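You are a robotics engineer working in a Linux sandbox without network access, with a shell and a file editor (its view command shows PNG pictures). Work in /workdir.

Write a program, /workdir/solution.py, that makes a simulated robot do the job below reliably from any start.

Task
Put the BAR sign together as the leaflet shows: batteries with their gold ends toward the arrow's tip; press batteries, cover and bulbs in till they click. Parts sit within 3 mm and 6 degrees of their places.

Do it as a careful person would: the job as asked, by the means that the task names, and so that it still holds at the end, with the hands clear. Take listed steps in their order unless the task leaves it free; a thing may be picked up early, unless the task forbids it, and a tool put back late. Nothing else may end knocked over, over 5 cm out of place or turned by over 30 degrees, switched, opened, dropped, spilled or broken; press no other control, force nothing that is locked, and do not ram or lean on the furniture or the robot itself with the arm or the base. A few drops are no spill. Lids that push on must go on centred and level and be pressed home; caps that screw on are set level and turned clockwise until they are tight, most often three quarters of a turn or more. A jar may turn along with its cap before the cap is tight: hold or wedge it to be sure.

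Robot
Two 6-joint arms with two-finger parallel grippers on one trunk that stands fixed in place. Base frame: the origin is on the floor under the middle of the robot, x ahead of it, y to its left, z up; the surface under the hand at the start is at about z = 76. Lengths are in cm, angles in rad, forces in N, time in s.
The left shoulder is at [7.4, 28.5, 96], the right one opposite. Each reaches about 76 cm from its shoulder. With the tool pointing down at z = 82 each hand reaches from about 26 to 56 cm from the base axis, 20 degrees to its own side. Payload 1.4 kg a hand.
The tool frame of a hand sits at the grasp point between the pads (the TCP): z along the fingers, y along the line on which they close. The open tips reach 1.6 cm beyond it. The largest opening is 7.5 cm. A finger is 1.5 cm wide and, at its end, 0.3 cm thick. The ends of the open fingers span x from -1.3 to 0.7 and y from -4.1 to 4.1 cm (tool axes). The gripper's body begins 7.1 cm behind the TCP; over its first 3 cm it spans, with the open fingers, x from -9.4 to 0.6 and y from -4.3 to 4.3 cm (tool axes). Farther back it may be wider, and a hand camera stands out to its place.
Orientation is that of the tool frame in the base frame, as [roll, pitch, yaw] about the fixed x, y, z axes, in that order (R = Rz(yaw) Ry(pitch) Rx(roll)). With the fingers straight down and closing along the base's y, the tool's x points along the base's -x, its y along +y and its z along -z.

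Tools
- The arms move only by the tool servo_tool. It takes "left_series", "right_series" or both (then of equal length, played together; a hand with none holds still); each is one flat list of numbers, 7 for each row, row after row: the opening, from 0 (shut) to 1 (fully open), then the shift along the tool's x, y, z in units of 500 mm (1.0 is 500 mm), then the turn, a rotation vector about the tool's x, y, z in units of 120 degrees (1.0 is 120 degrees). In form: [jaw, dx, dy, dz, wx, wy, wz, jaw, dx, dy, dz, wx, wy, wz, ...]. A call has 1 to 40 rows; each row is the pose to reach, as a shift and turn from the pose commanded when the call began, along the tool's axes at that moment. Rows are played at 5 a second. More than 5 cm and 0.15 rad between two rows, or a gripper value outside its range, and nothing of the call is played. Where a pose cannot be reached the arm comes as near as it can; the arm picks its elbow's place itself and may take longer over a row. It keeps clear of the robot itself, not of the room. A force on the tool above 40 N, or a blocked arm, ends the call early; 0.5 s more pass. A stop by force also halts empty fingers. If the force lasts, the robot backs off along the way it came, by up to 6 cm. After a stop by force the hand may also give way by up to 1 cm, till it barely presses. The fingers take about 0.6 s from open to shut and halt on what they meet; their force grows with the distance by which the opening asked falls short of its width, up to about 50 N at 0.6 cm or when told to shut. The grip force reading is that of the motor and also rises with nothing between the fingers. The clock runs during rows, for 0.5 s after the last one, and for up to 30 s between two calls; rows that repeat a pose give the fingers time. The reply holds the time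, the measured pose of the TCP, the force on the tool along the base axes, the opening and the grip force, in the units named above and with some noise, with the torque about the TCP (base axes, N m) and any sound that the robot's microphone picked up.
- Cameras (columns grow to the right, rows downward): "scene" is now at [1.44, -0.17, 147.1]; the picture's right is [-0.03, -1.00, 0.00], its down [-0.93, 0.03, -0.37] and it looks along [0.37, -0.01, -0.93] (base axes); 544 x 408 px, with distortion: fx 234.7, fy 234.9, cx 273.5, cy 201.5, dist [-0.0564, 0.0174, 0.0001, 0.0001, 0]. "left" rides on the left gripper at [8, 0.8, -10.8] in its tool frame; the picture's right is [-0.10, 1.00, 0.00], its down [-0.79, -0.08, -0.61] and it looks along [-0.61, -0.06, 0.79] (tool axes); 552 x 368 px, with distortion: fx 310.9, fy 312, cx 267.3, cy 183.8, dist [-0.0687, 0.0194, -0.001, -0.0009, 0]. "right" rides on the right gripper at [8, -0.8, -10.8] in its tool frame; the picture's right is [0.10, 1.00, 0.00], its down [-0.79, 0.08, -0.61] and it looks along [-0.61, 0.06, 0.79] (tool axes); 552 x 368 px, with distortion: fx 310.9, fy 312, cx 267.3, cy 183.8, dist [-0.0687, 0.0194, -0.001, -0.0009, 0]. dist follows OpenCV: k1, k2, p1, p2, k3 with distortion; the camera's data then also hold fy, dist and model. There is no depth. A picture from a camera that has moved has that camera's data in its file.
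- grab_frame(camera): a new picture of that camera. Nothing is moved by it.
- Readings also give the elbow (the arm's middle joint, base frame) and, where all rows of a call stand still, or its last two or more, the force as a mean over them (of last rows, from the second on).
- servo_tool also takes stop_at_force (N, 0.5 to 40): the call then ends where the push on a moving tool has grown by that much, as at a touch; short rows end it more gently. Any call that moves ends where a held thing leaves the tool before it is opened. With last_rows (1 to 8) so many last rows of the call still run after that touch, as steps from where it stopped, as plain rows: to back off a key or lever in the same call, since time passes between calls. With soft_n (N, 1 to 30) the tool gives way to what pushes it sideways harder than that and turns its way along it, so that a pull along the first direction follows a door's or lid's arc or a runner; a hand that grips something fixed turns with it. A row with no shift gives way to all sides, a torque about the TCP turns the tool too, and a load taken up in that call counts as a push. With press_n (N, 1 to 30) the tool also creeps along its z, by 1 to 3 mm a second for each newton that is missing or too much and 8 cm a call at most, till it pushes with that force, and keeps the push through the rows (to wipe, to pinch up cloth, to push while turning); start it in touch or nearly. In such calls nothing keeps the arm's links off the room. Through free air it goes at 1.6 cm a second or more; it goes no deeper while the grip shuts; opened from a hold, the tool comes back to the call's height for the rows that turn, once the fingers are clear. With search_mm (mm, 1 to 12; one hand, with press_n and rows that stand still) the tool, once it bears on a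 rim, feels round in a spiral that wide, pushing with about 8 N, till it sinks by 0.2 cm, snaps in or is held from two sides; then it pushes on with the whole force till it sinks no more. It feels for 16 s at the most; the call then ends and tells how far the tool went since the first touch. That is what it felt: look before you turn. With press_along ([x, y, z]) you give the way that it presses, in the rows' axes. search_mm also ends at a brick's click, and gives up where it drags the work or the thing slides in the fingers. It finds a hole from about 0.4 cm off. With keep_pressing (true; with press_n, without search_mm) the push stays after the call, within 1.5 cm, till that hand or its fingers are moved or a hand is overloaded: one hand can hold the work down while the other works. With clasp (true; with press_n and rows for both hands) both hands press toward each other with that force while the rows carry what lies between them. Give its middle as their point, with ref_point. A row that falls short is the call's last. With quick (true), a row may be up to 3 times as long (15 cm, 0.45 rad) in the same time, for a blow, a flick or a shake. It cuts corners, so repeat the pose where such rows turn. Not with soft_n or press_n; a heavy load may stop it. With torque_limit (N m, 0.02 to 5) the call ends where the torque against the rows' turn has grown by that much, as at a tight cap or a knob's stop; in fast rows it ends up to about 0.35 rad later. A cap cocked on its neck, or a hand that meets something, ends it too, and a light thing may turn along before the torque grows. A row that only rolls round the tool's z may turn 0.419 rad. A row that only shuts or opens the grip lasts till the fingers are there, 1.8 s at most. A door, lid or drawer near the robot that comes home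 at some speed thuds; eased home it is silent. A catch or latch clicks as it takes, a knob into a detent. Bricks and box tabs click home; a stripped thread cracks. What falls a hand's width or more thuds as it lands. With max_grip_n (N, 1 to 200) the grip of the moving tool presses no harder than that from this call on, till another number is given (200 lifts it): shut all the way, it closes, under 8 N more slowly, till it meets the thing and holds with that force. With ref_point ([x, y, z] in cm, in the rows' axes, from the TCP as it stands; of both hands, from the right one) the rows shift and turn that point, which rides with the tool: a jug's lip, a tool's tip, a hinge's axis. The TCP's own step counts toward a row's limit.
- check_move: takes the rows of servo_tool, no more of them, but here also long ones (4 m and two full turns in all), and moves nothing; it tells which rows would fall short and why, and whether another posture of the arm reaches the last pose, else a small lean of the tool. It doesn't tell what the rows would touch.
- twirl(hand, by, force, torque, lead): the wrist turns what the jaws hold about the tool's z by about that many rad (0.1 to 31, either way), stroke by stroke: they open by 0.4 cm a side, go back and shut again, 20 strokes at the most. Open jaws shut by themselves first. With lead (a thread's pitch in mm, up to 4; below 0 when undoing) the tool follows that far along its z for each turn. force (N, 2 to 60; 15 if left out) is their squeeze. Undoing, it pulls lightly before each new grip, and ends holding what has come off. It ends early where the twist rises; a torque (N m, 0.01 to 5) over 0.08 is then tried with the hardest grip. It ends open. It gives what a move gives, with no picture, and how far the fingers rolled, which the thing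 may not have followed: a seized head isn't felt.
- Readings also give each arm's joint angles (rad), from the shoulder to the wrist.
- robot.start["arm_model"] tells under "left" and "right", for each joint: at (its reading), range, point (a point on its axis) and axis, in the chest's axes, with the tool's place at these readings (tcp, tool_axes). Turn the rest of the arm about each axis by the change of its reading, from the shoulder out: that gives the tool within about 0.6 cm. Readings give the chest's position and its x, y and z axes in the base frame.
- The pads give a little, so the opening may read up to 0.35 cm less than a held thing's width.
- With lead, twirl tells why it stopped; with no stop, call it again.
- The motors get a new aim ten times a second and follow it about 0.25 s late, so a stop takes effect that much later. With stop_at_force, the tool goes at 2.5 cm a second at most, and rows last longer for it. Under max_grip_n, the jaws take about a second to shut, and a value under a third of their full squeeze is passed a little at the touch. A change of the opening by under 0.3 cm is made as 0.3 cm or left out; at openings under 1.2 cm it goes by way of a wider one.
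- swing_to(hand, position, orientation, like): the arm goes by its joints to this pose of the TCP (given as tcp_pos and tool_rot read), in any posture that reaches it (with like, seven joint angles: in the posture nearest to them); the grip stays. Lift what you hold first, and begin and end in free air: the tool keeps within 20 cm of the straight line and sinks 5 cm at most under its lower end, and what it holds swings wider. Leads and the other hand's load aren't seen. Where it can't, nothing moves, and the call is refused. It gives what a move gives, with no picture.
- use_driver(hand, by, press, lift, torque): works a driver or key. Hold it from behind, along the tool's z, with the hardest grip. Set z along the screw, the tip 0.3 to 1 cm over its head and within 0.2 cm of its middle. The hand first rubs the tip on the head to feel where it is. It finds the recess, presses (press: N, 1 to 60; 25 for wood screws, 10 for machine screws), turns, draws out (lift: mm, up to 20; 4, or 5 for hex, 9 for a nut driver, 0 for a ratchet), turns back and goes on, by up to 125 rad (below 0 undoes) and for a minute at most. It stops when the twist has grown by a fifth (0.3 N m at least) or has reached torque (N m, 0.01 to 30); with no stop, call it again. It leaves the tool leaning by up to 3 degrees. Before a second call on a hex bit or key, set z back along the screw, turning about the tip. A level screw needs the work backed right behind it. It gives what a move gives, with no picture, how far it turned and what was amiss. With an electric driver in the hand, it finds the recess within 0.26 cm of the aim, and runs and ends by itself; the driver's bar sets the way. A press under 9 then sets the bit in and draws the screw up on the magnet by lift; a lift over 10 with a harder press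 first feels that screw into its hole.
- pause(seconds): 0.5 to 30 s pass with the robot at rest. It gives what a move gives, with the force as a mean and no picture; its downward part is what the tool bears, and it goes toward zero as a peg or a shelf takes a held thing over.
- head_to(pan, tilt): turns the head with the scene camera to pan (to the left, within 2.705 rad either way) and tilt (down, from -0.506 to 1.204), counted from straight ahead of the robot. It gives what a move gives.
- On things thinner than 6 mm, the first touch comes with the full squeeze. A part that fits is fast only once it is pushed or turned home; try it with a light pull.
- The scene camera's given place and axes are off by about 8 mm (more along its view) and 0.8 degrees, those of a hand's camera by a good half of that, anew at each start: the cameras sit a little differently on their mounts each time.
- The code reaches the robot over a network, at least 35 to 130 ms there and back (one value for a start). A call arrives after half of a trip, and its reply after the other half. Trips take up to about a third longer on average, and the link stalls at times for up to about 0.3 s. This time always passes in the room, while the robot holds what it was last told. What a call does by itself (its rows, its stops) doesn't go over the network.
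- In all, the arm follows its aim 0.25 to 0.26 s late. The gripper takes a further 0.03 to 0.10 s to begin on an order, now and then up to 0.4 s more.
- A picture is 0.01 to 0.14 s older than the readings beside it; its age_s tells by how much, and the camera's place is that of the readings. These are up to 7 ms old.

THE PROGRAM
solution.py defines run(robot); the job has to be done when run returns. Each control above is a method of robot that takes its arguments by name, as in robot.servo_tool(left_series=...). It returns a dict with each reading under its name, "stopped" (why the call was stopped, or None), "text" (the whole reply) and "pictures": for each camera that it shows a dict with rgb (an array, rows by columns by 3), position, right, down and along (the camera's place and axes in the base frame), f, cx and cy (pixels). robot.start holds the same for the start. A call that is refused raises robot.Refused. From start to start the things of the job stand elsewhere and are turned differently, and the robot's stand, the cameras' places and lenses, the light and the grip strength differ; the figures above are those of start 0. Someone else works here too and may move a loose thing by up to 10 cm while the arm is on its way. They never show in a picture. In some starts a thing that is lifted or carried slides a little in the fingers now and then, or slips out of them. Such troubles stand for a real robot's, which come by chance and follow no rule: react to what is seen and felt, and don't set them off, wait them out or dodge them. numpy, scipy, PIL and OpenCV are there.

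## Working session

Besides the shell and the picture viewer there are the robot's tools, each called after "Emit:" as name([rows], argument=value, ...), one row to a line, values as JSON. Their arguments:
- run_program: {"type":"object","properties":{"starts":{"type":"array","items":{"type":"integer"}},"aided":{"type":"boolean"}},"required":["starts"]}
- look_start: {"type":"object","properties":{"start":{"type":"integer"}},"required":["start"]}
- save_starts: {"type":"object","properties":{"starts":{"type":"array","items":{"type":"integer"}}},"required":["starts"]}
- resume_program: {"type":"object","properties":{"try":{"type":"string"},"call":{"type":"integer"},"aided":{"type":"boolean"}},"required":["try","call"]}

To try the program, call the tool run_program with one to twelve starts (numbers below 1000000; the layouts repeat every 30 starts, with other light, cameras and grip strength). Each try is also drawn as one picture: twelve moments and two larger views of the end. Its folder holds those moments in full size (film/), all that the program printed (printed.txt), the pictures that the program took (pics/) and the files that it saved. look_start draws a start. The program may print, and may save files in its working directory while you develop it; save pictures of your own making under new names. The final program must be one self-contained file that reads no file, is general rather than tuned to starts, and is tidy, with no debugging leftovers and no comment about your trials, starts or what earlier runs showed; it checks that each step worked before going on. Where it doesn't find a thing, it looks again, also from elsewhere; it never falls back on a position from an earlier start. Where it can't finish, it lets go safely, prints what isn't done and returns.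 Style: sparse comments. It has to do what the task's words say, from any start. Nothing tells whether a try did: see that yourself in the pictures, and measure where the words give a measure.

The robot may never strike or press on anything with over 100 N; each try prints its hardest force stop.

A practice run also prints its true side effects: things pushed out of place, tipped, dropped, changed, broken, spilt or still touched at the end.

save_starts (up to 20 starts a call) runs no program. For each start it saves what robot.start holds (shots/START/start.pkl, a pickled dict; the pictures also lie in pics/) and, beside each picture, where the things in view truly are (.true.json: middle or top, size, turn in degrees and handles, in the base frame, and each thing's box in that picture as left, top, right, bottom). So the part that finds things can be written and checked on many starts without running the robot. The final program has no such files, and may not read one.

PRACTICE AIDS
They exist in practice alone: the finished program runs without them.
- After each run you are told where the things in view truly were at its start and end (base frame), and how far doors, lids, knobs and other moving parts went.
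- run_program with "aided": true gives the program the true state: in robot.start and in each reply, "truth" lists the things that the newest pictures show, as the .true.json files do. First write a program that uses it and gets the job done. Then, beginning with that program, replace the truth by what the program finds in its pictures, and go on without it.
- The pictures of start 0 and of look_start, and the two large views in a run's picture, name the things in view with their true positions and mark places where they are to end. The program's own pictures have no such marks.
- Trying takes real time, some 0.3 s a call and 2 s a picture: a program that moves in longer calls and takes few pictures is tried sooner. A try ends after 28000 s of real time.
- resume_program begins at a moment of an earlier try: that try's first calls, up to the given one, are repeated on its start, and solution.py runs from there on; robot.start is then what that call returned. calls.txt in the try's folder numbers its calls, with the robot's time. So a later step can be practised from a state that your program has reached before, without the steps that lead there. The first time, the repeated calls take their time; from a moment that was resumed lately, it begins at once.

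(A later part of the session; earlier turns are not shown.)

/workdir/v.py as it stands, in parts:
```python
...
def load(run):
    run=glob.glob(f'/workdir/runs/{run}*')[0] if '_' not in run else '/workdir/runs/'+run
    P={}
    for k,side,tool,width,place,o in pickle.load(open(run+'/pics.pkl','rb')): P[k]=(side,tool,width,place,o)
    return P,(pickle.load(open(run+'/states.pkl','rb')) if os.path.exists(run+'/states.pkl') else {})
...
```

View /workdir/runs/056_start59/film.png

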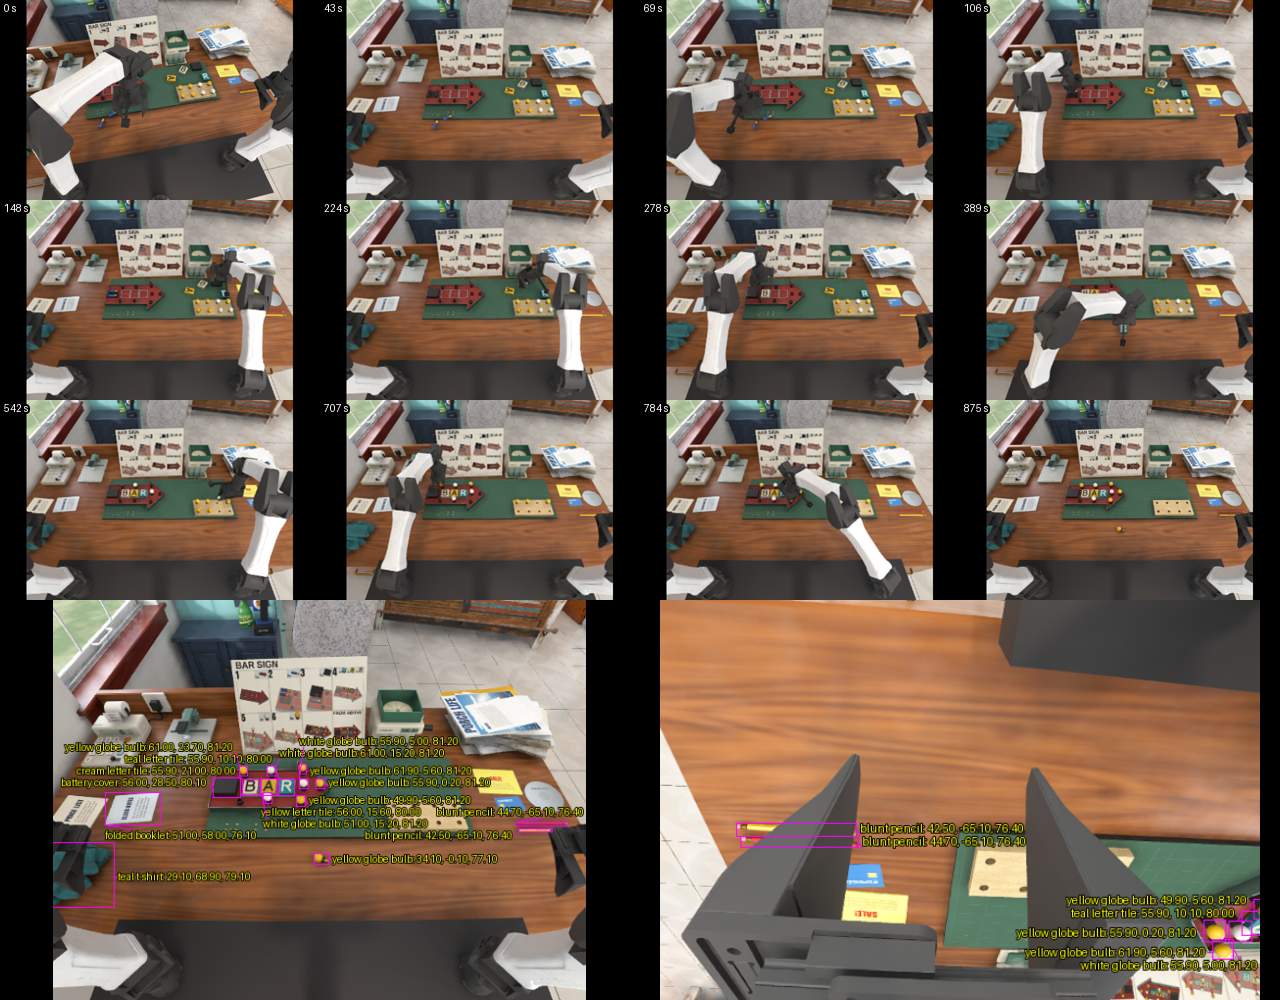

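Emit:
save_starts(starts=[59])

```text
shots/59: start.pkl, pics/000_scene.true.json, pics/000_right.true.json, pics/000_left.true.json
```

```bash
cd /workdir && cat tv.py; ls runs/056_start59/pics | tail -24 | tr '\n' ' '; (time timeout 570 python3 replay.py 056_start59 59 > r59.txt 2>&1); tail -50 r59.txt | cut -c1-220; ls runs/R056_start59; tail -40 runs/R056_start59/out.txt | cut -c1-220
```

```text
import sys,cv2,numpy as np,glob
run=sys.argv[1]; ims=[]
for k in sys.argv[2:]:
    f=glob.glob(f'/workdir/runs/{run}/pics/{int(k):03d}_*.png')[0]
    im=cv2.imread(f)
    if 'scene' not in f: im=np.ascontiguousarray(im[::-1,::-1])
    im=cv2.resize(im,(552,368)); cv2.putText(im,k,(4,18),0,.7,(0,255,255),2); ims.append(im)
while len(ims)%3 and len(ims)>3: ims.append(ims[0]*0)
cv2.imwrite('v/a.png',np.vstack([np.hstack(ims[i:i+3]) for i in range(0,len(ims),3)]))
476_right.json 476_right.png 478_right.json 478_right.png 481_right.json 481_right.png 489_right.json 489_right.png 491_right.json 491_right.png 493_right.json 493_right.png 497_right.json 497_right.png 500_right.json 500_right.png 507_right.json 507_right.png 510_left.json 510_left.png 514_left.json 514_left.png 520_left.json 520_left.png 242  plan tile R 4.2 left tilt 19 span 4.4 direct True
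246  spot tile R 126/0.99 [35.93 -1.6  77.39] y-90 t1 
247   landed [-0.  0. -0.]
250   held 101/0.97 d[-0.23  0.01  0.04] [-0.  -0.6 -0.1] w4.3500000000000005 at [0.13 0.01 1.77]
252   obs [-0.01  0.27  3.45] [-0.1  0.  -0.3] sign 362/0.89 held 100/0.96 d[-0.   -0.    0.01] [ 0.1 -0.1  0. ] w4.3500000000000005 
254   obs [-0.01  0.06  1.18] [ 0.1  0.3 -0.2] sign 342/0.84 held 101/0.97 d[ 0. -0. -0.] [ 0.1  0.1 -0. ] w4.3500000000000005 
   pic 257 differs [-1.43 -0.55 -1.18] [ 0.9 -2.6 -0.4]
257   obs [-0.13 -0.04  0.1 ] [0.2 0.4 0.2] sign 327/0.79 held 96/0.93 d[ 0.03 -0.   -0.03] [ 0.1  0.1 -0.1] w4.3500000000000005 
262   seated True 
262 ADVANCE white bulb [0. 5.] t 0 real 36
266  spot white bulb 52/1.00 [ 45.75 -33.53  80.83] y-90 t1 
266  plan white bulb 8.8 right tilt 0 span 2.5 direct False
268  spot white bulb 50/1.00 [ 45.8  -33.33  80.93] y3 t1 
269   landed [-0.  0. -0.]
272   held 35/0.81 d[-0.04 -0.   -0.13] [ 0.4 -2.2  0. ] w2.45 at [-0.24 -0.    0.47]
272  set down 
274   held 37/0.86 d[ 0.01 -0.   -0.06] [0.1 0.5 0. ] w2.45 at [-0.23 -0.01  0.41]
   pic 281 differs [ 0.33  0.03 -0.84] [-0.5  0.2 -0.3]
281  spot white bulb 56/1.00 [ 36.21 -13.69  78.95] y47 t1 
281 ADVANCE white bulb [0. 5.] t 0 real 38
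281  plan white bulb 1.7 left tilt 25 span 2.5 direct True
284  spot white bulb 66/0.94 [ 36.11 -13.56  79.43] y0 t0 
285   landed [-0.  0. -0.]
289   held 46/0.90 d[ 0.2   0.03 -0.05] [ 4.1 -0.9 -1.9] w2.45 at [0.   0.03 0.55]
291   obs [-0.3   0.61  3.53] [-1.3 -0.2  0.2] sign 322/0.90 held 48/0.94 d[ 0.   -0.    0.02] [ 0.4 -0.7 -0.2] w2.45 
293   obs [-0.27  0.19  2.1 ] [0.3 0.5 0.1] sign 325/0.91 held 24/0.96 d[0.   0.01 0.01] [0. 0. 0.] w2.45 
295   obs [-0.05 -0.05  1.57] [-0.1  0.2  0. ] sign 325/0.90 held 23/0.92 d[ 0.   -0.   -0.01] [0. 0. 0.] w2.45 
   pic 298 differs [-1.77  0.29 -1.03] [-1.  -3.1  0.5]
298   obs [-0.05  0.06  0.23] [ 0.5  0.5 -0.2] sign 322/0.87 held 23/0.92 d[ 0.01  0.   -0.04] [0. 0. 0.] w2.45 
298   pressed (assumed)
305 ADVANCE white bulb [10.2  0. ] t 0 real 40
309  spot white bulb 52/1.00 [ 45.8  -39.51  80.85] y-103 t1 
309  plan white bulb 5.1 right tilt 35 span 2.5 direct True
311  spot white bulb 54/0.96 [ 45.73 -39.44  80.91] y0 t2 
312   landed [-0.  0. -0.]
315   held 47/0.89 d[0.02 0.01 0.04] [ 1.2 -2.3 -0.9] w2.45 at [-0.18  0.01  0.64]
   pic 317 differs [ 0.45  0.1  -0.01] [0.4 0.1 0. ]
317   obs [ 0.24 -0.82  3.26] [-0.5  0.5 -0.3] sign 511/0.83 held 49/0.92 d[0. 0. 0.] [-0.3  0.6  0.2] w2.45 
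   pic 319 differs [ 0.75 -0.01  0.22] [ 0.1 -0.3 -0.2]
319   obs [-0.41 -0.25  1.71] [-0.  -0.3  0.1] sign 428/0.86 held 22/0.88 d[ 0.01  0.   -0.01] [0. 0. 0.] w2.45 
   pic 321 differs [ 0.35  0.28 -0.19] [ 0.  -1.1 -0.3]
321   obs [-0.35 -0.14  1.65] [ 0.5 -1.   0.1] sign 411/0.87 held 21/0.84 d[ 0.    0.   -0.01] [0. 0. 0.] w2.45 
   pic 325 differs [ 1.11 -0.28  1.17] [ 0.2 -1.5 -0.2]
325   obs [-0.15 -0.12  0.15] [ 0.6 -1.5  0.1] sign 311/0.88 held 21/0.84 d[-0.01 -0.02  0.04] [0. 0. 0.] w2.45 
   pic 332 differs [-3.99  0.3  -4.28] [-0.2 -6.2 -0.2]
332   obs [-0.37 -0.31  3.44] [ 0.2 -1.2  0. ] sign 495/0.79 held nofit d[0. 0. 0.] [0. 0. 0.] w2.45 
   pic 334 differs [ 18.07 -29.68 -19.06] [15.6 21.9 31.9]
Trying again: the sign is not where it was.
334  set down 
MISMATCH scene /workdir/runs/056_start59/pics/336_right.json
pics.pkl
states.pkl
real	0m47.053s
user	0m43.035s
sys	0m0.826s
tail: cannot open 'runs/R056_start59/out.txt' for reading: No such file or directory
```

```bash
cd /workdir && cat src/d_kit.py src/f_room.py
```

```text
# ---------------------------------------------------------------- the kit
# The sign's frame: x toward the arrow's tip, y toward the letters' tops, z up from the board.

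TABLE, BOARD_HEIGHT, TRAY_TOP = 76.0, 1.2, 1.8
FACE, RIM, FRAME_TOP, SOCKET_TOP, HOLDER_TOP = 1.9, 2.69, 2.456, 3.135, 3.28
OUTLINE = np.array([(-17.6, -7.08), (7.7, -7.08), (7.7, -11.02), (18.12, 0), (7.7, 11.02), (7.7, 7.08), (-17.6, 7.08)])
HOLDER, SLOTS = -13.27, (1.49, -1.49)
FRAMES = {'B': -5.8, 'A': -0.41, 'R': 4.99}
SOCKETS = {'white': [(0, 5), (10.2, 0), (0, -5)], 'yellow': [(9.6, 6), (-8.5, 5), (15, 0), (9.6, -6), (-8.5, -5)]}
ALL_SOCKETS = SOCKETS['white'] + SOCKETS['yellow']
SEATS = [('battery', pose((HOLDER, v, 2.78))) for v in SLOTS] + [('cover', pose((HOLDER, 0, FACE + 1.04)))]
SEATS += [('tile ' + letter, pose((u, 0, FACE + 0.86))) for letter, u in FRAMES.items()]
SEATS += [(colour + ' bulb', pose((u, v, SOCKET_TOP + 1.77))) for colour in SOCKETS for u, v in SOCKETS[colour]]
FACES = [pose(R=rot(quarters * np.pi / 2)) for quarters in (0 * X, 2 * X, X, -X, Y, -Y)]
LETTERS = {
    'B': [[(-1.16, 0.12), (0.32, 0.12), (0.72, 0.34), (0.91, 0.78), (0.91, 1.16), (0.72, 1.6), (0.32, 1.8), (-1.16, 1.8),
           (-1.16, -1.8), (0.42, -1.8), (0.93, -1.55), (1.15, -1.12), (1.15, -0.58), (0.93, -0.15), (0.32, 0.12)]],
    'A': [[(-1.26, -1.81), (0, 1.81), (1.26, -1.81)], [(-0.86, -0.71), (0.86, -0.71)]],
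    'R': [[(-1.15, -1.84), (-1.15, 1.8), (0.41, 1.8), (0.88, 1.57), (1.1, 1.11), (1.1, 0.61), (0.88, 0.17), (0.41, -0.08),
           (-1.15, -0.08)], [(0.05, -0.08), (1.15, -1.84)]],
}


def grid(*values):
    return np.array(list(itertools.product(*values)), float)


def outline(vertices, spacing):
    """Points round a polygon, and their outward directions."""
    _, P, _, out = zip(*loop('', vertices, 1, spacing))
    return np.vstack(P), np.vstack(out)


def tube(axis, heights, radius, n=8):
    """Points on a cylinder, and their normals."""
    out = np.array([rot(axis * angle) @ Y for angle in np.arange(n) * 2 * np.pi / n])
    return np.vstack([h * axis + radius * out for h in heights]), np.tile(out, (len(heights), 1))


def box_marks(colour, half):
    sides, rim = [], []
    for k, a, t in itertools.product(range(3), (-1, 1), (-0.8, 0, 0.8)):
        along, first, second = np.roll(np.eye(3), -k, 0) * [[1], [a], [1]]
        sides += [((along * t + first + second * u) * half, first) for u in (-0.8, 0, 0.8)]
        for b, angle in itertools.product((-1, 1), (0.3, 0.785, 1.27)):
            rim.append(((along * t + first + b * second) * half, first * np.cos(angle) + b * second * np.sin(angle)))
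    return [Mark('on', colour, *zip(*sides)), Mark('around', colour, *zip(*rim))]


class Board:
    """The green mat with the bulbs' tray. Its origin is the middle of its top."""
    pose, half = None, np.array([38.5, 15.0, BOARD_HEIGHT / 2])
    tray = block((14, -13.6, 0), (36, -3.8, TRAY_TOP))
    screen = [tray]
    holes = grid((16, 22, 28, 34), (-11.6, -5.8), [TRAY_TOP])
    backdrop = [block((-70, 18, 4), (70, 40, 30)), block((-40, 16, -2), (26, 40, 4)), block((11.7, 16.2, -2), (27.6, 40, 13.5))]
    sign_room = block((-38.5, -14, 0), (9, 15, 6))
    solid = [block(-half * (1, 1, 2), half * (1, 1, 0)), tray]
    solid += [block(p - (0.3, 0.15, 0), p + (0.3, 0.15, 0.3)) for p in grid((-32.3, -29.3, -23.7, -20.7), (-12.6, -10.8), [0])]

    def __init__(self):
        inside, out = outline(rectangle(0, 38.5, 15, 0), 3)
        tray = grid(np.linspace(15, 35, 6), (-12.8, -8.7, -4.6), [TRAY_TOP])
        self.marks = [Mark('on', 'green', inside - 0.9 * out, Z), Mark('off', 'green', inside + 0.9 * out, Z),
                      Mark('on', 'green', inside - 2.5 * out, Z), Mark('off', 'green', tray, Z)]

    def edges(self, eye):
        tray = placed(self.tray[0], lambda eye: box_edges('wood', self.tray[1], 0, eye, 0.6), eye)
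        return loop('green', rectangle(0, 38.5, 15, 0), 1, 1.0) + tray


class Sign:
    pose, sure = None, False

    def __init__(self, parts):
        self.parts = parts
        self.fittings = [block((u - 0.9, v - 0.9, FACE), (u + 0.9, v + 0.9, SOCKET_TOP)) for u, v in ALL_SOCKETS]
        self.fittings += [block((u - 0.2, -2.6, FACE), (u + 0.2, 2.6, HOLDER_TOP)) for u in (HOLDER - 2.76, HOLDER + 2.76)]
        self.frames = [block((-8.45, v - 0.2, FACE), (7.63, v + 0.2, FRAME_TOP)) for v in (-2.94, 2.94)]
        self.frames += [block((u - 0.2, -3, FACE), (u + 0.2, 3, FRAME_TOP)) for u in (-8.24, -3.1, 2.29, 7.43)]
        for a, b in zip(OUTLINE, np.roll(OUTLINE, -1, 0)):
            wall = level(np.r_[(a + b) / 2, RIM / 2], heading(b - a))
            self.fittings.append((wall, np.array([norm(b - a) / 2, 0.12, RIM / 2])))
        self.floors = [block((-17.6, -7.08, 0), (10, 7.08, FACE)), block((-8.45, -3.14, 0), (7.63, 3.14, FRAME_TOP)),
                       block((HOLDER - 2.96, -2.6, 0), (HOLDER + 2.96, 2.6, 2.06)),
                       (level((12.5, 0, FACE / 2), np.pi / 4), np.array([3.9, 3.9, FACE / 2]))]
        self.solid = self.fittings + self.floors
        self.solid += [block((HOLDER + u - 0.25, -2.55, 0), (HOLDER + u + 0.25, 2.55, 2.85)) for u in (-1.6, 1.6)]
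        rim, out = outline(np.c_[OUTLINE, np.full(7, FACE)], 1.5)
        sockets = np.c_[ALL_SOCKETS, np.full(8, 2.6)]
        holder = grid(HOLDER + np.array([-2, 0, 2]), (-1.8, 0, 1.8), [2.3])
        self.marks = [Mark('on', 'red', rim - 1.1 * out + 0.3 * Z, Z), Mark('off', 'red', rim + 1.1 * out + 0.5 * Z, Z),
                      Mark('off', 'red', np.vstack([sockets, holder]), Z)]

    @property
    def screen(self):
        return self.fittings + [box for part in self.parts if part.fitted for box in carried(part.seat, part.screen)]

    def socket_edges(self, top, eye):
        near, steep = unit((eye - top) * (1, 1, 0)), unit(eye - top)[2]
        edges = [arc('on red', top + (FACE - SOCKET_TOP) * Z, Z, near, 0.966)]
        if steep < 0.55:
            edges += placed(pose(top), lambda eye: drum_edges('hole', Z, FACE - SOCKET_TOP, 0, 0.966, eye, []), eye)
        for part in self.parts:
            if part.fitted and norm(part.seat[:2, 3] - top[:2]) < 1:
                return edges + placed(part.seat, part.globe, eye)
        return edges + [arc('on red', top, Z, -near, 0.966), arc('hole', top, Z, -near, 0.62, n=6)] * int(steep > 0.3)

    def edges(self, eye):
        slabs = {part.name: part for part in self.parts if part.fitted and isinstance(part, Slab)}
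        edges = loop('bright', rectangle(FRAMES['A'], 8.04, 3.14, FRAME_TOP))
        for letter, u in FRAMES.items():
            edges += [] if 'tile ' + letter in slabs else loop('bright', rectangle(u, 2.235, 2.736, FRAME_TOP), -1)
        for s in () if 'cover' in slabs else (-1, 1):
            z = FACE if s * eye[1] > 2.59 else 2.06
            edges.append(line('on red', (HOLDER - 2.5, s * 2.59, z), (HOLDER + 2.5, s * 2.59, z), s * Y))
            z = FACE if s * (eye[0] - HOLDER) > 2.96 else HOLDER_TOP
            edges.append(line('on red', (HOLDER + s * 2.96, -2.5, z), (HOLDER + s * 2.96, 2.5, z), s * X))
        for part in slabs.values():
            edges += trimmed(placed(part.seat, part.edges, eye), lambda P: P[:, 2] > FRAME_TOP + 0.15)
        edges = trimmed(edges, lambda P: unit(eye - P)[:, 2] > 0.3) + loop('ridge', np.c_[OUTLINE, np.full(7, RIM)])
        return edges + [edge for u, v in ALL_SOCKETS for edge in self.socket_edges(np.array([u, v, SOCKET_TOP]), eye)]


class Part:
    """A loose part.

    rests are the ways it can lie on a surface, stances those in which it is set down, and twins the turns that
    leave it looking the same. entry is its height above the seat where it may first touch; below caught it is in.
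    holds are tool poses in the part's frame, each with the width that it spans and a cost; skewed ones are good
    enough only for fetching it. rolls are turns that the closing fingers may give it. A lost part may lie any
    way up; mirages are the places where the last searches for it went in vain.
    """
    pose, seat, axis, sure, lost, mirages, clicks, tips = None, None, None, False, False, (), True, True
    twins, skewed, faces, rolls, leans, homes = [np.eye(4)], [], [], [], [0], np.zeros((0, 4, 4))
    room, relay, blur = 1.6, 5.0, 0.06
    spread, play = (0.1, 0.1, 0.15, 0.4, 0.4, 0.3), np.array([0.04, 0.1, 0.06, 0.22, 0.15, 0.22])

    @property
    def fitted(self):
        return self.seat is not None

    @property
    def fallen(self):
        return self.pose is not None and slant(self.pose) > 0.8

    @property
    def ready(self):
        """Whether it can go straight to its seat; a slab has first to be seen face up."""
        return self.axis is not None or not self.fallen

    @property
    def solid(self):
        return [(np.eye(4), self.half)]

    @property
    def screen(self):
        return [(np.eye(4), self.half)] if self.fitted else [(B, half + 0.16) for B, half in self.solid]

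    @property
    def rests(self):
        return self.lying(FACES[:1])

    @property
    def stances(self):
        return self.rests

    @property
    def hull(self):
        return np.vstack([apply(B, grid(*[np.linspace(-1, 1, 3 + 2 * (h > 2)) for h in half[:2]], (-1, 1)) * half)
                          for B, half in self.solid])

    def lying(self, faces):
        return [level(-Z * apply(face, self.hull)[:, 2].min(), yaw) @ face for face in faces for yaw in np.arange(16) * np.pi / 8]

    def tidy(self, T):
        """Of the poses that look the same, the most upright."""
        return T

    def sided(self, pic, T, before):
        """The fitted pose, turned over if the picture's shading shows what its outline cannot."""
        return T

    def pinched(self, grip):
        """What closing fingers make of the part's pose in the tool's frame: they centre it and square it up."""
        square = min((s * grip[:3, k] for k in self.faces for s in (-1, 1)), key=lambda axis: -axis[1], default=Y)
        return pose(grip[:3, 3] * (1, 0, 1), rot(np.cross(square, Y)) @ grip[:3, :3])

    def unspun(self, T, before):
        """The pose without any spin about a round part's own axis since before, for no picture shows that."""
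        if self.axis is None:
            return T
        old, new = before[:3, self.axis], T[:3, self.axis]
        return pose(T[:3, 3], rot(unit(np.cross(old, new)) * np.arccos(np.clip(old @ new, -1, 1))) @ before[:3, :3])

    @staticmethod
    def awkwardness(turns):
        return np.array([25 * (1 - T[2, 2]) for T in turns])


class Slab(Part):
    faces, leans = [0, 1, 2], np.array([0, -12, 12, -24, 24]) * DEG

    def __init__(self):
        self.holds = self.pinches([0], range(0, 71, 5))
        self.twisted = self.pinches([-30, -20, -15, -10, -5, 5, 10, 15, 20, 30], range(20, 71, 5))

    @property
    def rests(self):
        return self.lying(FACES if self.lost else FACES[:1])

    @property
    def stances(self):
        """One that lies face down is first stood on its edge, and from there laid face up."""
        return self.lying(FACES) if self.fallen else self.rests[:16 // len(self.twins)]

    @property
    def skewed(self):
        if not self.fallen:
            return self.twisted
        face = max(FACES, key=lambda face: face[2] @ self.pose[2])
        return self.pinches([-20, -10, 0, 10, 20], range(0, 71, 5), face)

    def pinches(self, twists, tilts, face=FACES[0]):
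        """Holds from each side, with the fingertips short of the middle by slide and above the bottom by foot."""
        holds, half = [], np.abs(face[:3, :3]) @ self.half
        sides = 4 // len(self.twins) if face is FACES[0] else 4
        feet = np.array([0.55, 0.85, 1.15]) + max(2 * half[2] - 3, 0)
        for side, twist, tilt, foot in itertools.product(range(sides), twists, tilts, feet):
            length, width, height = half[[side % 2, 1 - side % 2, 2]]
            turn, skew = hand_turn(0, tilt * DEG), abs(np.tan(twist * DEG))
            for slide in np.unique(np.minimum([0, 0.8, 1.6, length] if not twist else [0, length], length - 0.6 - width * skew)):
                ahead = max(0.75, 1.5 - tilt / 45)
                behind = min(0.5 + (2 * height - foot) * np.tan(tilt * DEG), length - slide - width * skew)
                span = 2 * width / np.cos(twist * DEG) + skew * (ahead + behind)
                across = np.tan(twist * DEG) * (behind - ahead) / 2
                hand = pose((-turn[0] @ (0.1, 0, 1.0), across, foot - height - turn[2] @ (0.74, 0, TIP)), turn)
                cost = 0.5 * slide ** 2 + (foot / height) ** 3 + (tilt / 45) ** 2 + (twist / 11) ** 2
                cost += 8 * np.exp((span - FULL) / 0.3)
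                if span < FULL - 0.45:
                    hand = level((0, 0, 0), side * np.pi / 2) @ level(-slide * X, twist * DEG) @ hand
                    holds.append((inv(face) @ hand, span, cost))
        return holds


class Battery(Part):
    """Its x axis points to the gold end. Where there is no room beside it, it is fetched by its ends."""
    name, colour, half, axis = 'battery', 'blue', np.array([2.5, 0.715, 0.715]), 0
    entry, caught = 1.25, 0.7
    twins = [pose(R=rot(X * roll * DEG)) for roll in range(-27, 28, 3)]
    holds = [(hand_turn(way, tilt * DEG), depth) for way in (0, np.pi) for tilt in (0, 10, 20, 30) for depth in (0.35, 0.5)]
    holds = [(pose((-turn[0] @ (0.1, 0, 1.0), 0, -depth - turn[2] @ (0.74, 0, TIP)), turn),
              1.43, 6 * (0.5 - depth) + 8 * turn[0, 2] ** 2) for turn, depth in holds]
    skewed = [(pose(R=hand_turn(way * np.pi / 2, 0)) @ pose((across, 0, depth - TIP)), 5.0, 6 + 8 * abs(across + 0.2))
              for way in (1, -1) for across, depth in ((-0.45, 0.35), (-0.2, 0.35), (0, 0.25), (0.2, 0.2), (0.4, 0.2))]

    def __init__(self):
        rim, out = tube(X, (-2, -0.8, 0.5), 0.715, 16)
        self.marks = [Mark('on', 'blue', *tube(X, (-2.1, -1.3, -0.4, 0.5), 0.6)), Mark('around', 'blue', rim, out),
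                      Mark('off', 'blue', [(-3.4, 0, 0), (1.6, 0, 0.5), (2, 0, 0.5)], Z, 0.5),
                      Mark('on', 'gold', *tube(X, (1.4, 1.9), 0.5), 0.4)]

    def edges(self, eye):
        band = arc('blue', 0.96 * X, X, unit(eye * (0, 1, 1)), 0.715, 1.1)[:3] + (np.tile(X, (8, 1)),)
        return (drum_edges('blue', X, -2.5, 0.96, 0.715, eye, [-1]) + [band] +
                drum_edges('crease', X, 0.96, 2.31, 0.715, eye, [1]))

    def tidy(self, T):
        return T @ pose(R=rot(X * np.arctan2(-T[2, 1], T[2, 2])))

    def pinched(self, grip):
        axis = grip[:3, 0]
        squared = axis * (Y if abs(axis[1]) > 0.7 else X + Z)
        return pose(grip[:3, 3] * (1, 0, 1), rot(np.cross(axis, squared)) @ grip[:3, :3])


class Cover(Slab):
    name, colour, half = 'cover', 'black', np.array([3.33, 2.95, 1.04])
    entry, caught = 1.4, 1.1
    twins = [np.eye(4), level((0, 0, 0), np.pi)]

    def __init__(self):
        super().__init__()
        self.marks = box_marks('black', self.half)

    def edges(self, eye):
        return box_edges('black', self.half, 0.04, eye)
< truncated lines 288-321 >
...),
                      Mark('on', colour, faces.points[upright], faces.normals[upright], 0.4)]

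    def edges(self, eye):
        edges = box_edges(self.colour, self.half, 0.2, eye)
        if eye[2] > 2:
            P, along, side = self.flanks
            out = unit(np.cross(along, eye - P))
            out *= np.sign((out * side).sum(1))[:, None]
            out = np.where(out[:, 2:] < 0, side, out)
            edges.append(('bright' if self.colour == 'teal' else 'hole', P + 0.295 * out, along, out))
        return edges


class Bulb(Part):
    """Its origin is the globe's centre; the stem points along -z."""
    COLLAR, FOOT = -1.77, -2.82
    half, axis, tips = np.array([1.25, 1.25, -FOOT]), 2, False
    entry, caught = 1.05, 0.8
    spread, relay, blur = (0.03, 0.03, 0.06, 0.4, 0.4, 0.25), 7.0, 0.12
    solid = [block((-1.1, -1.1, -1.1), (1.1, 1.1, 1.25)), block((-0.7, -0.7, FOOT), (0.7, 0.7, -1.1))]
    play = np.array([0.04, 0.06, 0.06, 0.24, 0.15, 0.24])
    rolls = [pose(R=rot(angle * axis)) for angle in (0.18, -0.18, 0.4, -0.4) for axis in (X, Y)]
    screen = [(np.eye(4), 1.25), block((-0.85, -0.85, FOOT), (0.85, 0.85, -1.3))]
    rests = [level(Z * -FOOT)] + [level(Z * 1.25, yaw) @ pose(R=rot(Y * 76 * DEG)) for yaw in np.arange(12) * np.pi / 6]
    twins = [level((0, 0, 0), yaw) for yaw in np.arange(24) * np.pi / 12]
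    homes = np.array([pose(hole + 1.77 * Z) for hole in Board.holes])
    holds = [(pose(R=hand_turn(0, tilt * DEG)) @ pose((0.2, 0, -0.6)), 2.5, (tilt / 35) ** 2) for tilt in range(0, 56, 5)]
    sideways = [(pose(R=hand_turn(0, tilt * DEG, roll)) @ pose(-Z), 2.5, 6 + 10 * abs(roll))
                for tilt in (*range(-85, -24, 10), *range(55, 126, 10)) for roll in (-0.45, -0.22, 0, 0.22, 0.45)]

    def __init__(self, colour):
        self.name, self.colour = colour + ' bulb', colour
        out = np.array([rot(Z * 2.4 * i) @ rot(Y * np.arccos(1 - (i + 0.5) / 40)) @ Z for i in range(80)])
        self.marks = [Mark('on', colour, 1.1 * out[:64:2], out[:64:2]), Mark('around', colour, 1.25 * out, out),
                      Mark('on', 'dark', *tube(Z, [-1.6], 0.85, 12), 0.3)]

    @property
    def skewed(self):
        return self.sideways if self.fallen else []

    @property
    def stances(self):
        """One that has fallen over may have to be laid down another way round before it can be stood up."""
        return self.rests if self.fallen else self.rests[:1]

    def globe(self, eye):
        return ball_edges('pale' if self.colour == 'white' else self.colour, 1.24 if self.fitted else 1.225, eye)

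    def edges(self, eye):
        base = drum_edges('dark', Z, self.COLLAR, -1.15, 0.855, eye, [-1])
        base += drum_edges('crease', Z, self.FOOT + 0.15, self.COLLAR - 0.3, 0.57, eye, [])
        base += drum_edges('crease', Z, self.FOOT, self.COLLAR, 0.46, eye, [-1])[2:]
        return self.globe(eye) + trimmed(base, lambda P: norm(np.cross(P, unit(P - eye))) > 1.35)

    def tidy(self, T):
        return pose(T[:3, 3]) if slant(T) < 0.15 else T @ level((0, 0, 0), heading(-Z @ T[:3, :3]))


# ---------------------------------------------------------------- what is where

# Views for learning an arm's errors: the thing, a place in its frame, and the hand's azimuth, least tilt and roll.
VIEWS = {
    'left': [('sign', (0, -6, 14), -10, 20, 0), ('sign', (-9, -4, 9), 0, 25, 0), ('sign', (9, -5, 10), -20, 25, 0),
             ('sign', (-13, -4, 8), 0, 20, 80), ('sign', (-4, -13, 10), 0, 10, -30), ('sign', (14, -13, 10), 10, 15, 0)],
    'right': [('sign', (15, -7, 14), 35, 22, 0), ('sign', (10, -11, 11), 50, 20, 0), ('sign', (17, -5, 8), 35, 28, 0),
              ('sign', (18, -14, 10), 40, 10, 30), ('board', (20, -10, 17), 0, 10, 0), ('board', (27, -4, 15), -5, 12, 0)],
}
TABLE_TOP, TRUNK = block((15, -120, TABLE - 10), (130, 120, TABLE)), block((-15, -11, 60), (16.5, 11, 125))
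TILTS = [rot(rot(Z * way * np.pi / 4) @ X * angle * DEG) for way in range(8) for angle in (8, 16, 24, 32)]


class Room:
    """Both arms, and what is known of the things on the table."""

    def __init__(self, robot):
        self.robot = robot
        self.arms = [Arm(robot, 'left'), Arm(robot, 'right')]
        self.parts = [Battery(), Battery(), Cover(), Tile('B', 'cream'), Tile('A', 'yellow'), Tile('R', 'teal')]
        self.parts += [Bulb(colour) for colour, places in SOCKETS.items() for _ in places]
        self.board, self.sign, self.eye = Board(), Sign(self.parts), None

    @property
    def loose(self):
        return [part for part in self.parts if not part.fitted]

    def solids(self, *skipped):
        things = [thing for thing in [self.board, self.sign] + self.parts if thing.pose is not None and thing not in skipped]
        solids = [box for thing in things for box in carried(thing.pose, thing.solid)]
        if self.sign in things and not self.sign.sure:
            solids += carried(self.board.pose, [self.board.sign_room])
        return solids

    def boxes(self, *skipped):
        """All that a hand has to keep clear of."""
        backdrop = [] if self.board.pose is None else carried(self.board.pose, self.board.backdrop)
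        return [TABLE_TOP, TRUNK] + backdrop + self.solids(*skipped)

    def screens(self, *skipped):
        """All that can hide an edge from a camera."""
        things = [thing for thing in [self.board, self.sign] + self.loose if thing.pose is not None and thing not in skipped]
        return [box for thing in things for box in carried(thing.pose, thing.screen)]

    def ground(self, *skipped):
        """A function that gives the height of the topmost surface under points."""
        def cell(P):
            return np.clip(np.round((P[..., :2] + (0, 100)) * 5), 0, 999).astype(np.int32)

        heights = np.full((1000, 1000), TABLE, np.float32)
        for C in sorted((apply(B, corners(half)) for B, half in self.solids(*skipped)), key=lambda C: C[:, 2].max()):
            cv2.fillConvexPoly(heights, cv2.convexHull(cell(C)), C[:, 2].max())
        return lambda P: heights[tuple(np.moveaxis(cell(P), -1, 0)[::-1])]

    def park(self, arm):
        home = pose((20, 48 * arm.outward, TABLE + 23), DOWN)
        if norm(arm.tool[:3, 3] - home[:3, 3]) > 4:
            arm.travel(home, self.boxes())

    def use(self, arm):
        for other in self.arms:
            if other is not arm:
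                self.park(other)

    def scene(self):
        """A picture from the head, with the arms out of the way."""
        self.use(None)
        pic = Picture(self.robot.grab_frame(camera='scene')['pictures']['scene'])
        if self.eye is not None:
            pic.place = self.eye
        return pic

    def find_board(self):
        """The board, level and at its known height, fixes the head camera's place."""
        top = TABLE + BOARD_HEIGHT
        places = grid(np.arange(40, 80, 1.5), np.arange(-35, 35, 1.5), np.arange(-110, -69, 4) * DEG)
        poses = np.array([level((x, y, top), yaw) for x, y, yaw in places])
        for pan, tilt in ((0, 0.95), (0, 1.1), (0.3, 0.9), (-0.3, 0.9)):
            self.robot.head_to(pan=pan, tilt=tilt)
            pic = self.scene()
            fit = best_fit((Fit(pic, guess, self.board.edges, [0.014] * 3 + [1.2] * 3, [5, 4, 3, 2], pivot=pic.place)
                            for _, guess in search(pic, self.board, poses, (0, 0, 0.03, 1, 1, 0), 2)), 0.45, 60)
            if fit:
                self.board.pose = flat(fit.pose, top)
                self.eye = pic.place = self.board.pose @ inv(fit.pose) @ pic.place
                return pic
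        raise Trouble('the board is not in sight')

    def find_sign(self, pic):
        sign = self.sign
        places = grid(np.arange(-36, 20, 1.5), np.arange(-15, 13, 1.5), np.arange(-40, 41, 5) * DEG)
        poses = np.array([self.board.pose @ level((x, y, 0), yaw) for x, y, yaw in places])
        fit = best_fit((Fit(pic, guess, sign.edges, (0.002, 0.002, 0.05, 1, 1, 0.05), [3, 2, 2, 1.5], own=sign.screen)
                        for _, guess in search(pic, sign, poses, (0, 0, 0.05, 1, 1, 0), 2)), 0.45, 90)
        if not fit:
            raise Trouble('the sign is not in sight')
        self.move_sign(fit.pose)

    def move_sign(self, seen):
        self.sign.pose, self.sign.sure = flat(seen, TABLE + BOARD_HEIGHT), True
        for part in self.parts:
            if part.fitted:
                part.pose = self.sign.pose @ part.seat

    def fit_target(self, target, arm, pic, rough=False):
        """Fits the sign or the board in a hand's picture. With rough, the arm may be far from where it is thought to be."""
        starts = [None]
        if rough:
            turns = np.arange(-14, 15, 1.75) * DEG
            steps = grid(turns, turns, (-0.07, 0, 0.07), [0], [0], (-2, 0, 2))
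            poses = pic.place @ np.array([motion(d) for d in steps]) @ inv(pic.place) @ target.pose
            starts = [T for _, T in search(pic, target, poses, [0.03] * 3 + [0.6] * 3, 5, 1.2)]
        spread = [0.05] * 3 + [2] * 3 if rough else [0.02] * 3 + [0.7] * 3
        fits = (Fit(pic, target.pose, target.edges, spread, reaches, self.screens(target), arm.tool, start, target.screen)
                for start in starts for reaches in ([7, 5, 3, 2], [13, 9, 5, 3, 2], [24, 18, 14, 10, 7, 4, 2, 2]))
        return best_fit(fits, 0.72 if rough else 0.66, 50 if rough else 28, 0.85)

    def calibrate(self, arm):
        """Learns an arm's errors from several views of the sign and the board."""
        self.use(arm)
        for name, place, azimuth, tilt, roll in VIEWS[arm.side]:
            target = getattr(self, name)
            turns = [hand_turn(azimuth * DEG, (tilt + more) * DEG, roll * DEG) for more in range(0, 31, 5)]
            goal = arm.first_reached([pose(apply(target.pose, place), turn) for turn in turns])
            if goal is not None:
                arm.travel(goal, self.boxes())
                if not arm.measured:
                    arm.measure_mount()
                pic = arm.picture()
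                fit = (arm.sightings and self.fit_target(target, arm, pic)) or self.fit_target(target, arm, pic, rough=True)
                if fit:
                    arm.learn(target.pose @ inv(fit.pose) @ arm.tool, fit.info)
        return len(arm.sightings) >= 3

    def settled(self, part, places):
        """The poses in which a part can lie at these places: level, and tipped over a step where there is one."""
        ground, hull = self.ground(*self.loose), part.hull
        poses = np.array([pose(p) for p in places]).reshape(-1, 1, 4, 4) @ np.array(part.rests)
        poses = poses.reshape(-1, 4, 4)
        poses = poses[part.tips | (poses[:, 2, 2] < 0.9) | (poses[:, 2, 3] < TABLE + BOARD_HEIGHT + part.half[2] + 0.1)]
        found = [poses, self.board.pose @ part.homes]
        for some in np.array_split(poses, len(poses) // 500 + 1) if part.tips else []:
            tipped = some[np.ptp(ground(some[:, None, :3, 3] + hull @ some[:, :3, :3].transpose(0, 2, 1)), axis=1) > 0.5]
            turns = np.array(TILTS) @ tipped[:, None, :3, :3]
            P = hull @ turns.swapaxes(2, 3)
            heights = (ground(P + tipped[:, None, None, :3, 3]) - P[..., 2]).max(2)
            rows, lowest = np.arange(len(tipped)), heights.argmin(1)
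            tipped[:, :3, :3], tipped[:, 2, 3] = turns[rows, lowest], heights[rows, lowest]
            found.append(tipped)
        return np.concatenate(found)

    def vacant(self, part, pic, poses):
        """Whether each pose is clear of the other parts, and not in line with a like part that is already fitted."""
        P, eye = poses[..., :3, 3], pic.place[:3, 3]
        clear = clearance(P, self.solids(part, self.board, self.sign)) > 0.3
        for other in self.parts:
            if other.fitted and other.name == part.name:
                clear &= norm(np.cross(other.pose[:3, 3] - eye, unit(P - eye))) > 1.7
        return clear

    def hunt(self, part, pic, near=None, within=3.0):
        """Poses at which the picture seems to show such a part, with their likeness, best first."""
        if near is None:
            P = apply(self.board.pose, grid(np.arange(-54, 54, 0.8), np.arange(-34, 23, 0.8), [0]))
            if part.colour == 'black':
                P = P[norm(apply(inv(self.sign.pose), P) - HOLDER * X) > 3]
            for mirage in itertools.chain(*part.mirages):
                P = P[norm(P[:, :2] - mirage[:2, 3]) > 2.5]
        else:
            P = near[:3, 3] + grid(*[np.arange(-within, within + 0.1, 0.5)] * 2, [0])
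        P[:, 2] = self.ground(*self.loose)(P)
        column = P[:, None] + np.linspace(0.6, 2 * part.half[2], 5)[:, None] * Z
        shown = sample(pic.colour(part.colour) * pic.free, pic.pixels(column)).max(1) > 0.3
        poses = self.settled(part, P[shown & (apply(inv(pic.place), P)[:, 2] > 4)])
        if near is not None:
            poses = np.concatenate([poses[norm(poses[:, :2, 3] - near[:2, 3]) < 1.5 * within], [near]])
        spread = np.multiply(part.spread, (0.6, 0.6, 0.8, 0.9, 0.9, 0.4) if part.tips else (0, 0, 5, 1, 1, near is not None))
        found = search(pic, part, poses[self.vacant(part, pic, poses)], spread, 8)
        return [item for item in found if self.vacant(part, pic, item[1])]

    def fit_part(self, part, pic, near, within=3.0):
        """Fits a loose part that lies about at the given pose. A part that was seen well keeps its turn if the picture allows."""
        screens, ground, reaches = self.screens(part), self.ground(*self.loose), [7, 5, 3, 2, 2]
        centred = climb(pic, part, near, (0, 0, 0, 0.4, 0.4, 0.3))[1]
        steady = []
        if part.sure and isinstance(part, Slab):
            spread = np.multiply(part.spread, (0.15, 0.15, 0.15, 1, 1, 1))
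            for guess, first in itertools.product((centred, near), ([], [14, 10])):
                steady.append(Fit(pic, guess, part.edges, spread, first + reaches, screens))
                steady[-1].score += 35
                if steady[-1].count >= 30 and steady[-1].share > 0.88:
                    return steady[-1]
        guesses = [near, centred] + [guess for _, guess in self.hunt(part, pic, near, within)]
        resting = []
        for fit in steady + [Fit(pic, guess, part.edges, part.spread, reaches, screens) for guess in guesses]:
            hull, match = apply(fit.pose, part.hull), likeness(pic, part, fit.pose[None])[0]
            toppled = 30 * abs(slant(fit.pose) - slant(near)) if part.sure else 8 * slant(fit.pose)
            fit.score += 150 * match - toppled * (not part.tips)
            afloat = (hull[:, 2] - ground(hull)).min() > 0.8 + 0.6 * part.sure
            if match > 0.5 and not afloat and fit.pose[2, 3] > ground(fit.pose[:3, 3]) - 1.5:
                resting += [fit] * int(self.vacant(part, pic, fit.pose))
        fit = best_fit(resting, 0.62, 14)
        if fit and part.lost:
            fit.pose = part.sided(pic, fit.pose, near)
        return fit
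```

```bash
cd /workdir && python3 tv.py 056_start59 493 497 500 507 510 514 520; python3 - <<'E'
import json
for k in ('507_right','510_left','514_left','520_left'):
    d=json.load(open(f'/workdir/runs/056_start59/pics/{k}.json')); print(k,{a:d[a] for a in ('position','along','right')})
E
tail -14 runs/056_start59/calls.txt; cat xr.py; cat x.py; sed -n 1,200p dev.py
```

```text
507_right {'position': [39.78, -6.53, 94.17], 'along': [-0.4302, 0.414, -0.8022], 'right': [-0.8148, -0.5608, 0.1476]}
510_left {'position': [37.61, 13.02, 84.25], 'along': [-0.2923, -0.9475, -0.1301], 'right': [0.9497, -0.3035, 0.0767]}
514_left {'position': [38.46, 13.15, 85.04], 'along': [-0.3411, -0.9265, -0.1588], 'right': [0.9116, -0.3672, 0.1846]}
520_left {'position': [38.67, 13.13, 85.59], 'along': [-0.339, -0.9274, -0.1583], 'right': [0.9089, -0.3662, 0.1991]}
458 840.6 s servo_tool
459 847.9 s servo_tool
460 847.9 s grab_frame
461 850.8 s servo_tool
462 852.4 s servo_tool
463 853.5 s servo_tool
464 853.6 s grab_frame
465 862.4 s servo_tool
466 863.5 s servo_tool
467 865.1 s servo_tool
468 866.3 s servo_tool
469 867.9 s servo_tool
470 868.0 s grab_frame
471 875.2 s servo_tool
def main(r):
    run, call = ('035_start64', 99) if r.start['t'] > 160 else ('032_start34', 84)
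    job = resume(r, run, call)
    job.install(*SEATS[2])
def main(r):
    global Job
    def Job(robot):
        job = Dev(robot); JOB[:] = [job]; return job
    _run(r)

import pickle, sys, os, glob, time
np.set_printoptions(precision=2, suppress=True, linewidth=200)
class Spy:
    def __init__(s, robot, first=0):
        s.r, s.start, s.Refused, s.log, s.n, s.truth, s.loud, s.t = robot, robot.start, robot.Refused, [], first, robot.start.get('truth') or [], False, 0
    def __getattr__(s, name):
        f = getattr(s.r, name)
        def call(**kw):
            s.n += 1
            o = f(**kw)
            s.last = o; s.t = o.get('t', s.t)
            s.log.append((s.n, name, kw, {k: v for k, v in o.items() if k not in ('pictures', 'truth')}))
            if o.get('truth'): s.truth = o['truth']
            if name == 'grab_frame' and kw['camera'] == 'scene': PICS.append((s.n, 'scene', np.eye(4), 0, JOB[0].eye if JOB and JOB[0].eye is not None else np.eye(4), o))
            if name != 'grab_frame' and (s.loud or o.get('stopped') or o.get('heard')):
                side = 'left' if 'left_series' in kw or kw.get('hand') == 'left' else 'right'
                print('   ', s.n, name[:5], side[0], len(kw.get(side + '_series', [])) // 7, {k: v for k, v in kw.items() if 'series' not in k and k not in ('like', 'position', 'orientation', 'press_along')} or '', np.array(o[side + '_tcp_pos']), 'F', np.array(o[side + '_contact_force']), 'w', o[side + '_width'], (o.get('stopped') or '').replace('; the commanded pose is now the measured one', ' [reset]'), o.get('heard') or '')
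            return o
        return call
    def dump(s): pickle.dump(s.log, open('log.pkl', 'wb'))
    def find(s, part):
        name = {'battery': 'battery', 'cover': 'battery cover'}.get(part.name) or (part.colour + (' letter tile' if 'tile' in part.name else ' globe bulb'))
        T = [t for t in s.truth if t['name'] == name and 'centre' in t]
        if part.pose is not None: T.sort(key=lambda t: norm(np.array(t['centre']) - part.pose[:3, 3]))
        return T[0] if T else None
PICS, JOB = [], []
def brief(t): return '' if t is None else f"T{t['centre']} y{t['yaw']:.0f} t{t['tilt']}"
def rel(A, T):
    d = between(A, T); return f'{d[3:]} {np.round(d[:3] / DEG, 1)}'
def show(T): return 'None' if T is None else f'{T[:3, 3]} y{heading(T[:3, 0]) / DEG:.0f} t{slant(T) / DEG:.0f}'
def tl(T): return f'{np.arccos(-T[2, 2]) / DEG:.0f}'
def save(name, obj): pickle.dump(obj, open(name + '.pkl', 'wb'))
def fs(f): return 'nofit' if not f else f'{f.count}/{f.share:.2f}'
_picture = Arm.picture
def _spy_picture(a, *args, **kw):
    pic = _picture(a, *args, **kw)
    if isinstance(a.robot, Spy):
        PICS.append((a.robot.n, a.side, a.tool, a.width, pic.place, a.robot.last))
        if JOB: STATES[a.robot.n] = pickle.dumps(state(JOB[0]))
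    return pic
Arm.picture = _spy_picture
STATES = {}
def state(job):
    things = job.parts + [job.board, job.sign]
    def plain(v): return ('@arm', job.arms.index(v)) if isinstance(v, Arm) else ('@thing', things.index(v)) if isinstance(v, (Part, Board, Sign)) else v
    return dict(arms=[{k: v for k, v in a.__dict__.items() if k not in ('robot', 'reply')} for a in job.arms],
                things=[{k: plain(v) for k, v in t.__dict__.items() if k not in ('marks', 'holds', 'skewed', 'twisted', 'flanks', 'solid', 'fittings', 'floors', 'frames', 'parts')} for t in things],
                job={k: plain(v) for k, v in job.__dict__.items() if k not in ('robot', 'arms', 'parts', 'board', 'sign')})
def revive(robot, st, cls=None):
    import types
    job = (cls or Dev)(types.SimpleNamespace(start=pickle.load(open('/workdir/shots/0/start.pkl', 'rb')))); job.robot = robot
    things = job.parts + [job.board, job.sign]
    def rich(v): return (job.arms if v[0] == '@arm' else things)[v[1]] if isinstance(v, tuple) and len(v) == 2 and isinstance(v[0], str) and v[0][:1] == '@' else v
    for a, d in zip(job.arms, st['arms']): a.__dict__.update(d); a.robot = robot
    for t, d in zip(things, st['things']): t.__dict__.update({k: rich(v) for k, v in d.items()})
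    job.__dict__.update({k: rich(v) for k, v in st['job'].items()})
    if 'anchor' in job.__dict__: job.anchors = [job.anchor]
    return job
def resume(r, run, call):
    job = revive(r, pickle.loads(pickle.load(open(f'/workdir/runs/{run}/states.pkl', 'rb'))[call])); r.n = call; JOB[:] = [job]
    return job
class Dev(Job):
    def say(s, *a): print(getattr(s.robot, 'n', ''), *a)
    def tr(s, part): return brief(s.robot.find(part)) if isinstance(s.robot, Spy) else ''
    def survey(s, pic):
        new = [p for p in s.parts if p.pose is None]; first = len(new) == 14
        super().survey(pic)
        s.say('board', show(s.board.pose), 'sign', show(s.sign.pose))
        for p in s.loose:
            if p in new and (not first or not len(p.homes) or p.pose is None): print('   ', p.name, show(p.pose), s.tr(p))
    def calibrate(s, arm):
        ok = super().calibrate(arm); s.say('calibrated', arm.side, len(arm.sightings)); return ok
    def fit_part(s, part, pic, near, within=3.0):
        f = super().fit_part(part, pic, near, within); s.say(' spot', part.name, fs(f), show(f.pose) if f else '', s.tr(part)); return f
    def plan(s, part, seat, *a, **k):
        w = super().plan(part, seat, *a, **k)
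        s.say(' plan', part.name, w and f'{w[0]:.1f} {w[1].side} tilt {tl(w[3])} span {w[2][1]:.1f} direct {w[4]}'); return w
    def advance(s, name, seat):
        STATES[s.robot.n] = pickle.dumps(state(s))
        s.say('ADVANCE', name, seat[:2, 3], 't', round(s.robot.t), 'real', round(time.time() - T0)); return super().advance(name, seat)
    def fit_held(s, pic, *o, **k):
        g = s.grip; f = super().fit_held(pic, *o, **k); s.heldnote = f'held {fs(f)} d{rel(pose(g[:3, 3]), pose(s.grip[:3, 3], s.grip[:3, :3] @ g[:3, :3].T))} w{s.arm.width}'
        if sys._getframe(1).f_code.co_name != 'observe': s.say(' ', s.heldnote, 'at', s.grip[:3, 3])
        return f
    def fit_target(s, *a, **k):
        f = super().fit_target(*a, **k); s.targetnote = fs(f); return f
    def observe(s, seat, **k):
        off = super().observe(seat, **k)
        s.say('  obs', off, np.round(rotvec((s.part.pose @ inv(s.place))[:3, :3]) / DEG, 1), 'sign', s.targetnote, s.heldnote, s.tr(s.part)); return off
    def press(s):
        ok = super().press(); s.say('  pressed', ok); return ok
    def set_down(s, seat=None):
        s.say(' set down', 'aside' * (seat is None)); return super().set_down(seat)
    def turn(s, part):
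        s.say(' TURN', part.name); return super().turn(part)
    def free(s, part, *a):
        s.say(' FREE', part.name); return super().free(part, *a)
    def seated(s, part, *a):
        ok = super().seated(part, *a); s.say('  seated', ok, s.tr(part)); return ok
    def review(s):
        s.say(' REVIEW'); was = [p for p in s.parts if p.fitted]; super().review()
        pic = Picture(PICS[-1][5]['pictures']['scene']); pic.place = s.eye; STATES[s.robot.n] = pickle.dumps(state(s))
        s.say('AUDIT', np.array([climb(pic, p, p.pose, (0, 0, .015, .15, .15, .03))[0] if p.fitted else -1 for p in was]))
    def descend(s, arm, tool, *a):
        try: return super().descend(arm, tool, *a)
        finally: s.say('  landed', (arm.tool - tool)[:3, 3])
_run = run
def run(robot):
    global T0
    T0 = time.time()
    spy = Spy(robot)
    out, sys.stdout = sys.stdout, open('out.txt', 'w', buffering=1)
    try: main(spy)
    except Exception:
        import traceback; traceback.print_exc(file=sys.stdout); print('EXC', traceback.format_exc()[-200:], file=out)
    finally: spy.dump(); save('pics', PICS); save('states', STATES); sys.stdout = out
def fresh(r):
    job = Dev(r); JOB[:] = [job]; return job
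```

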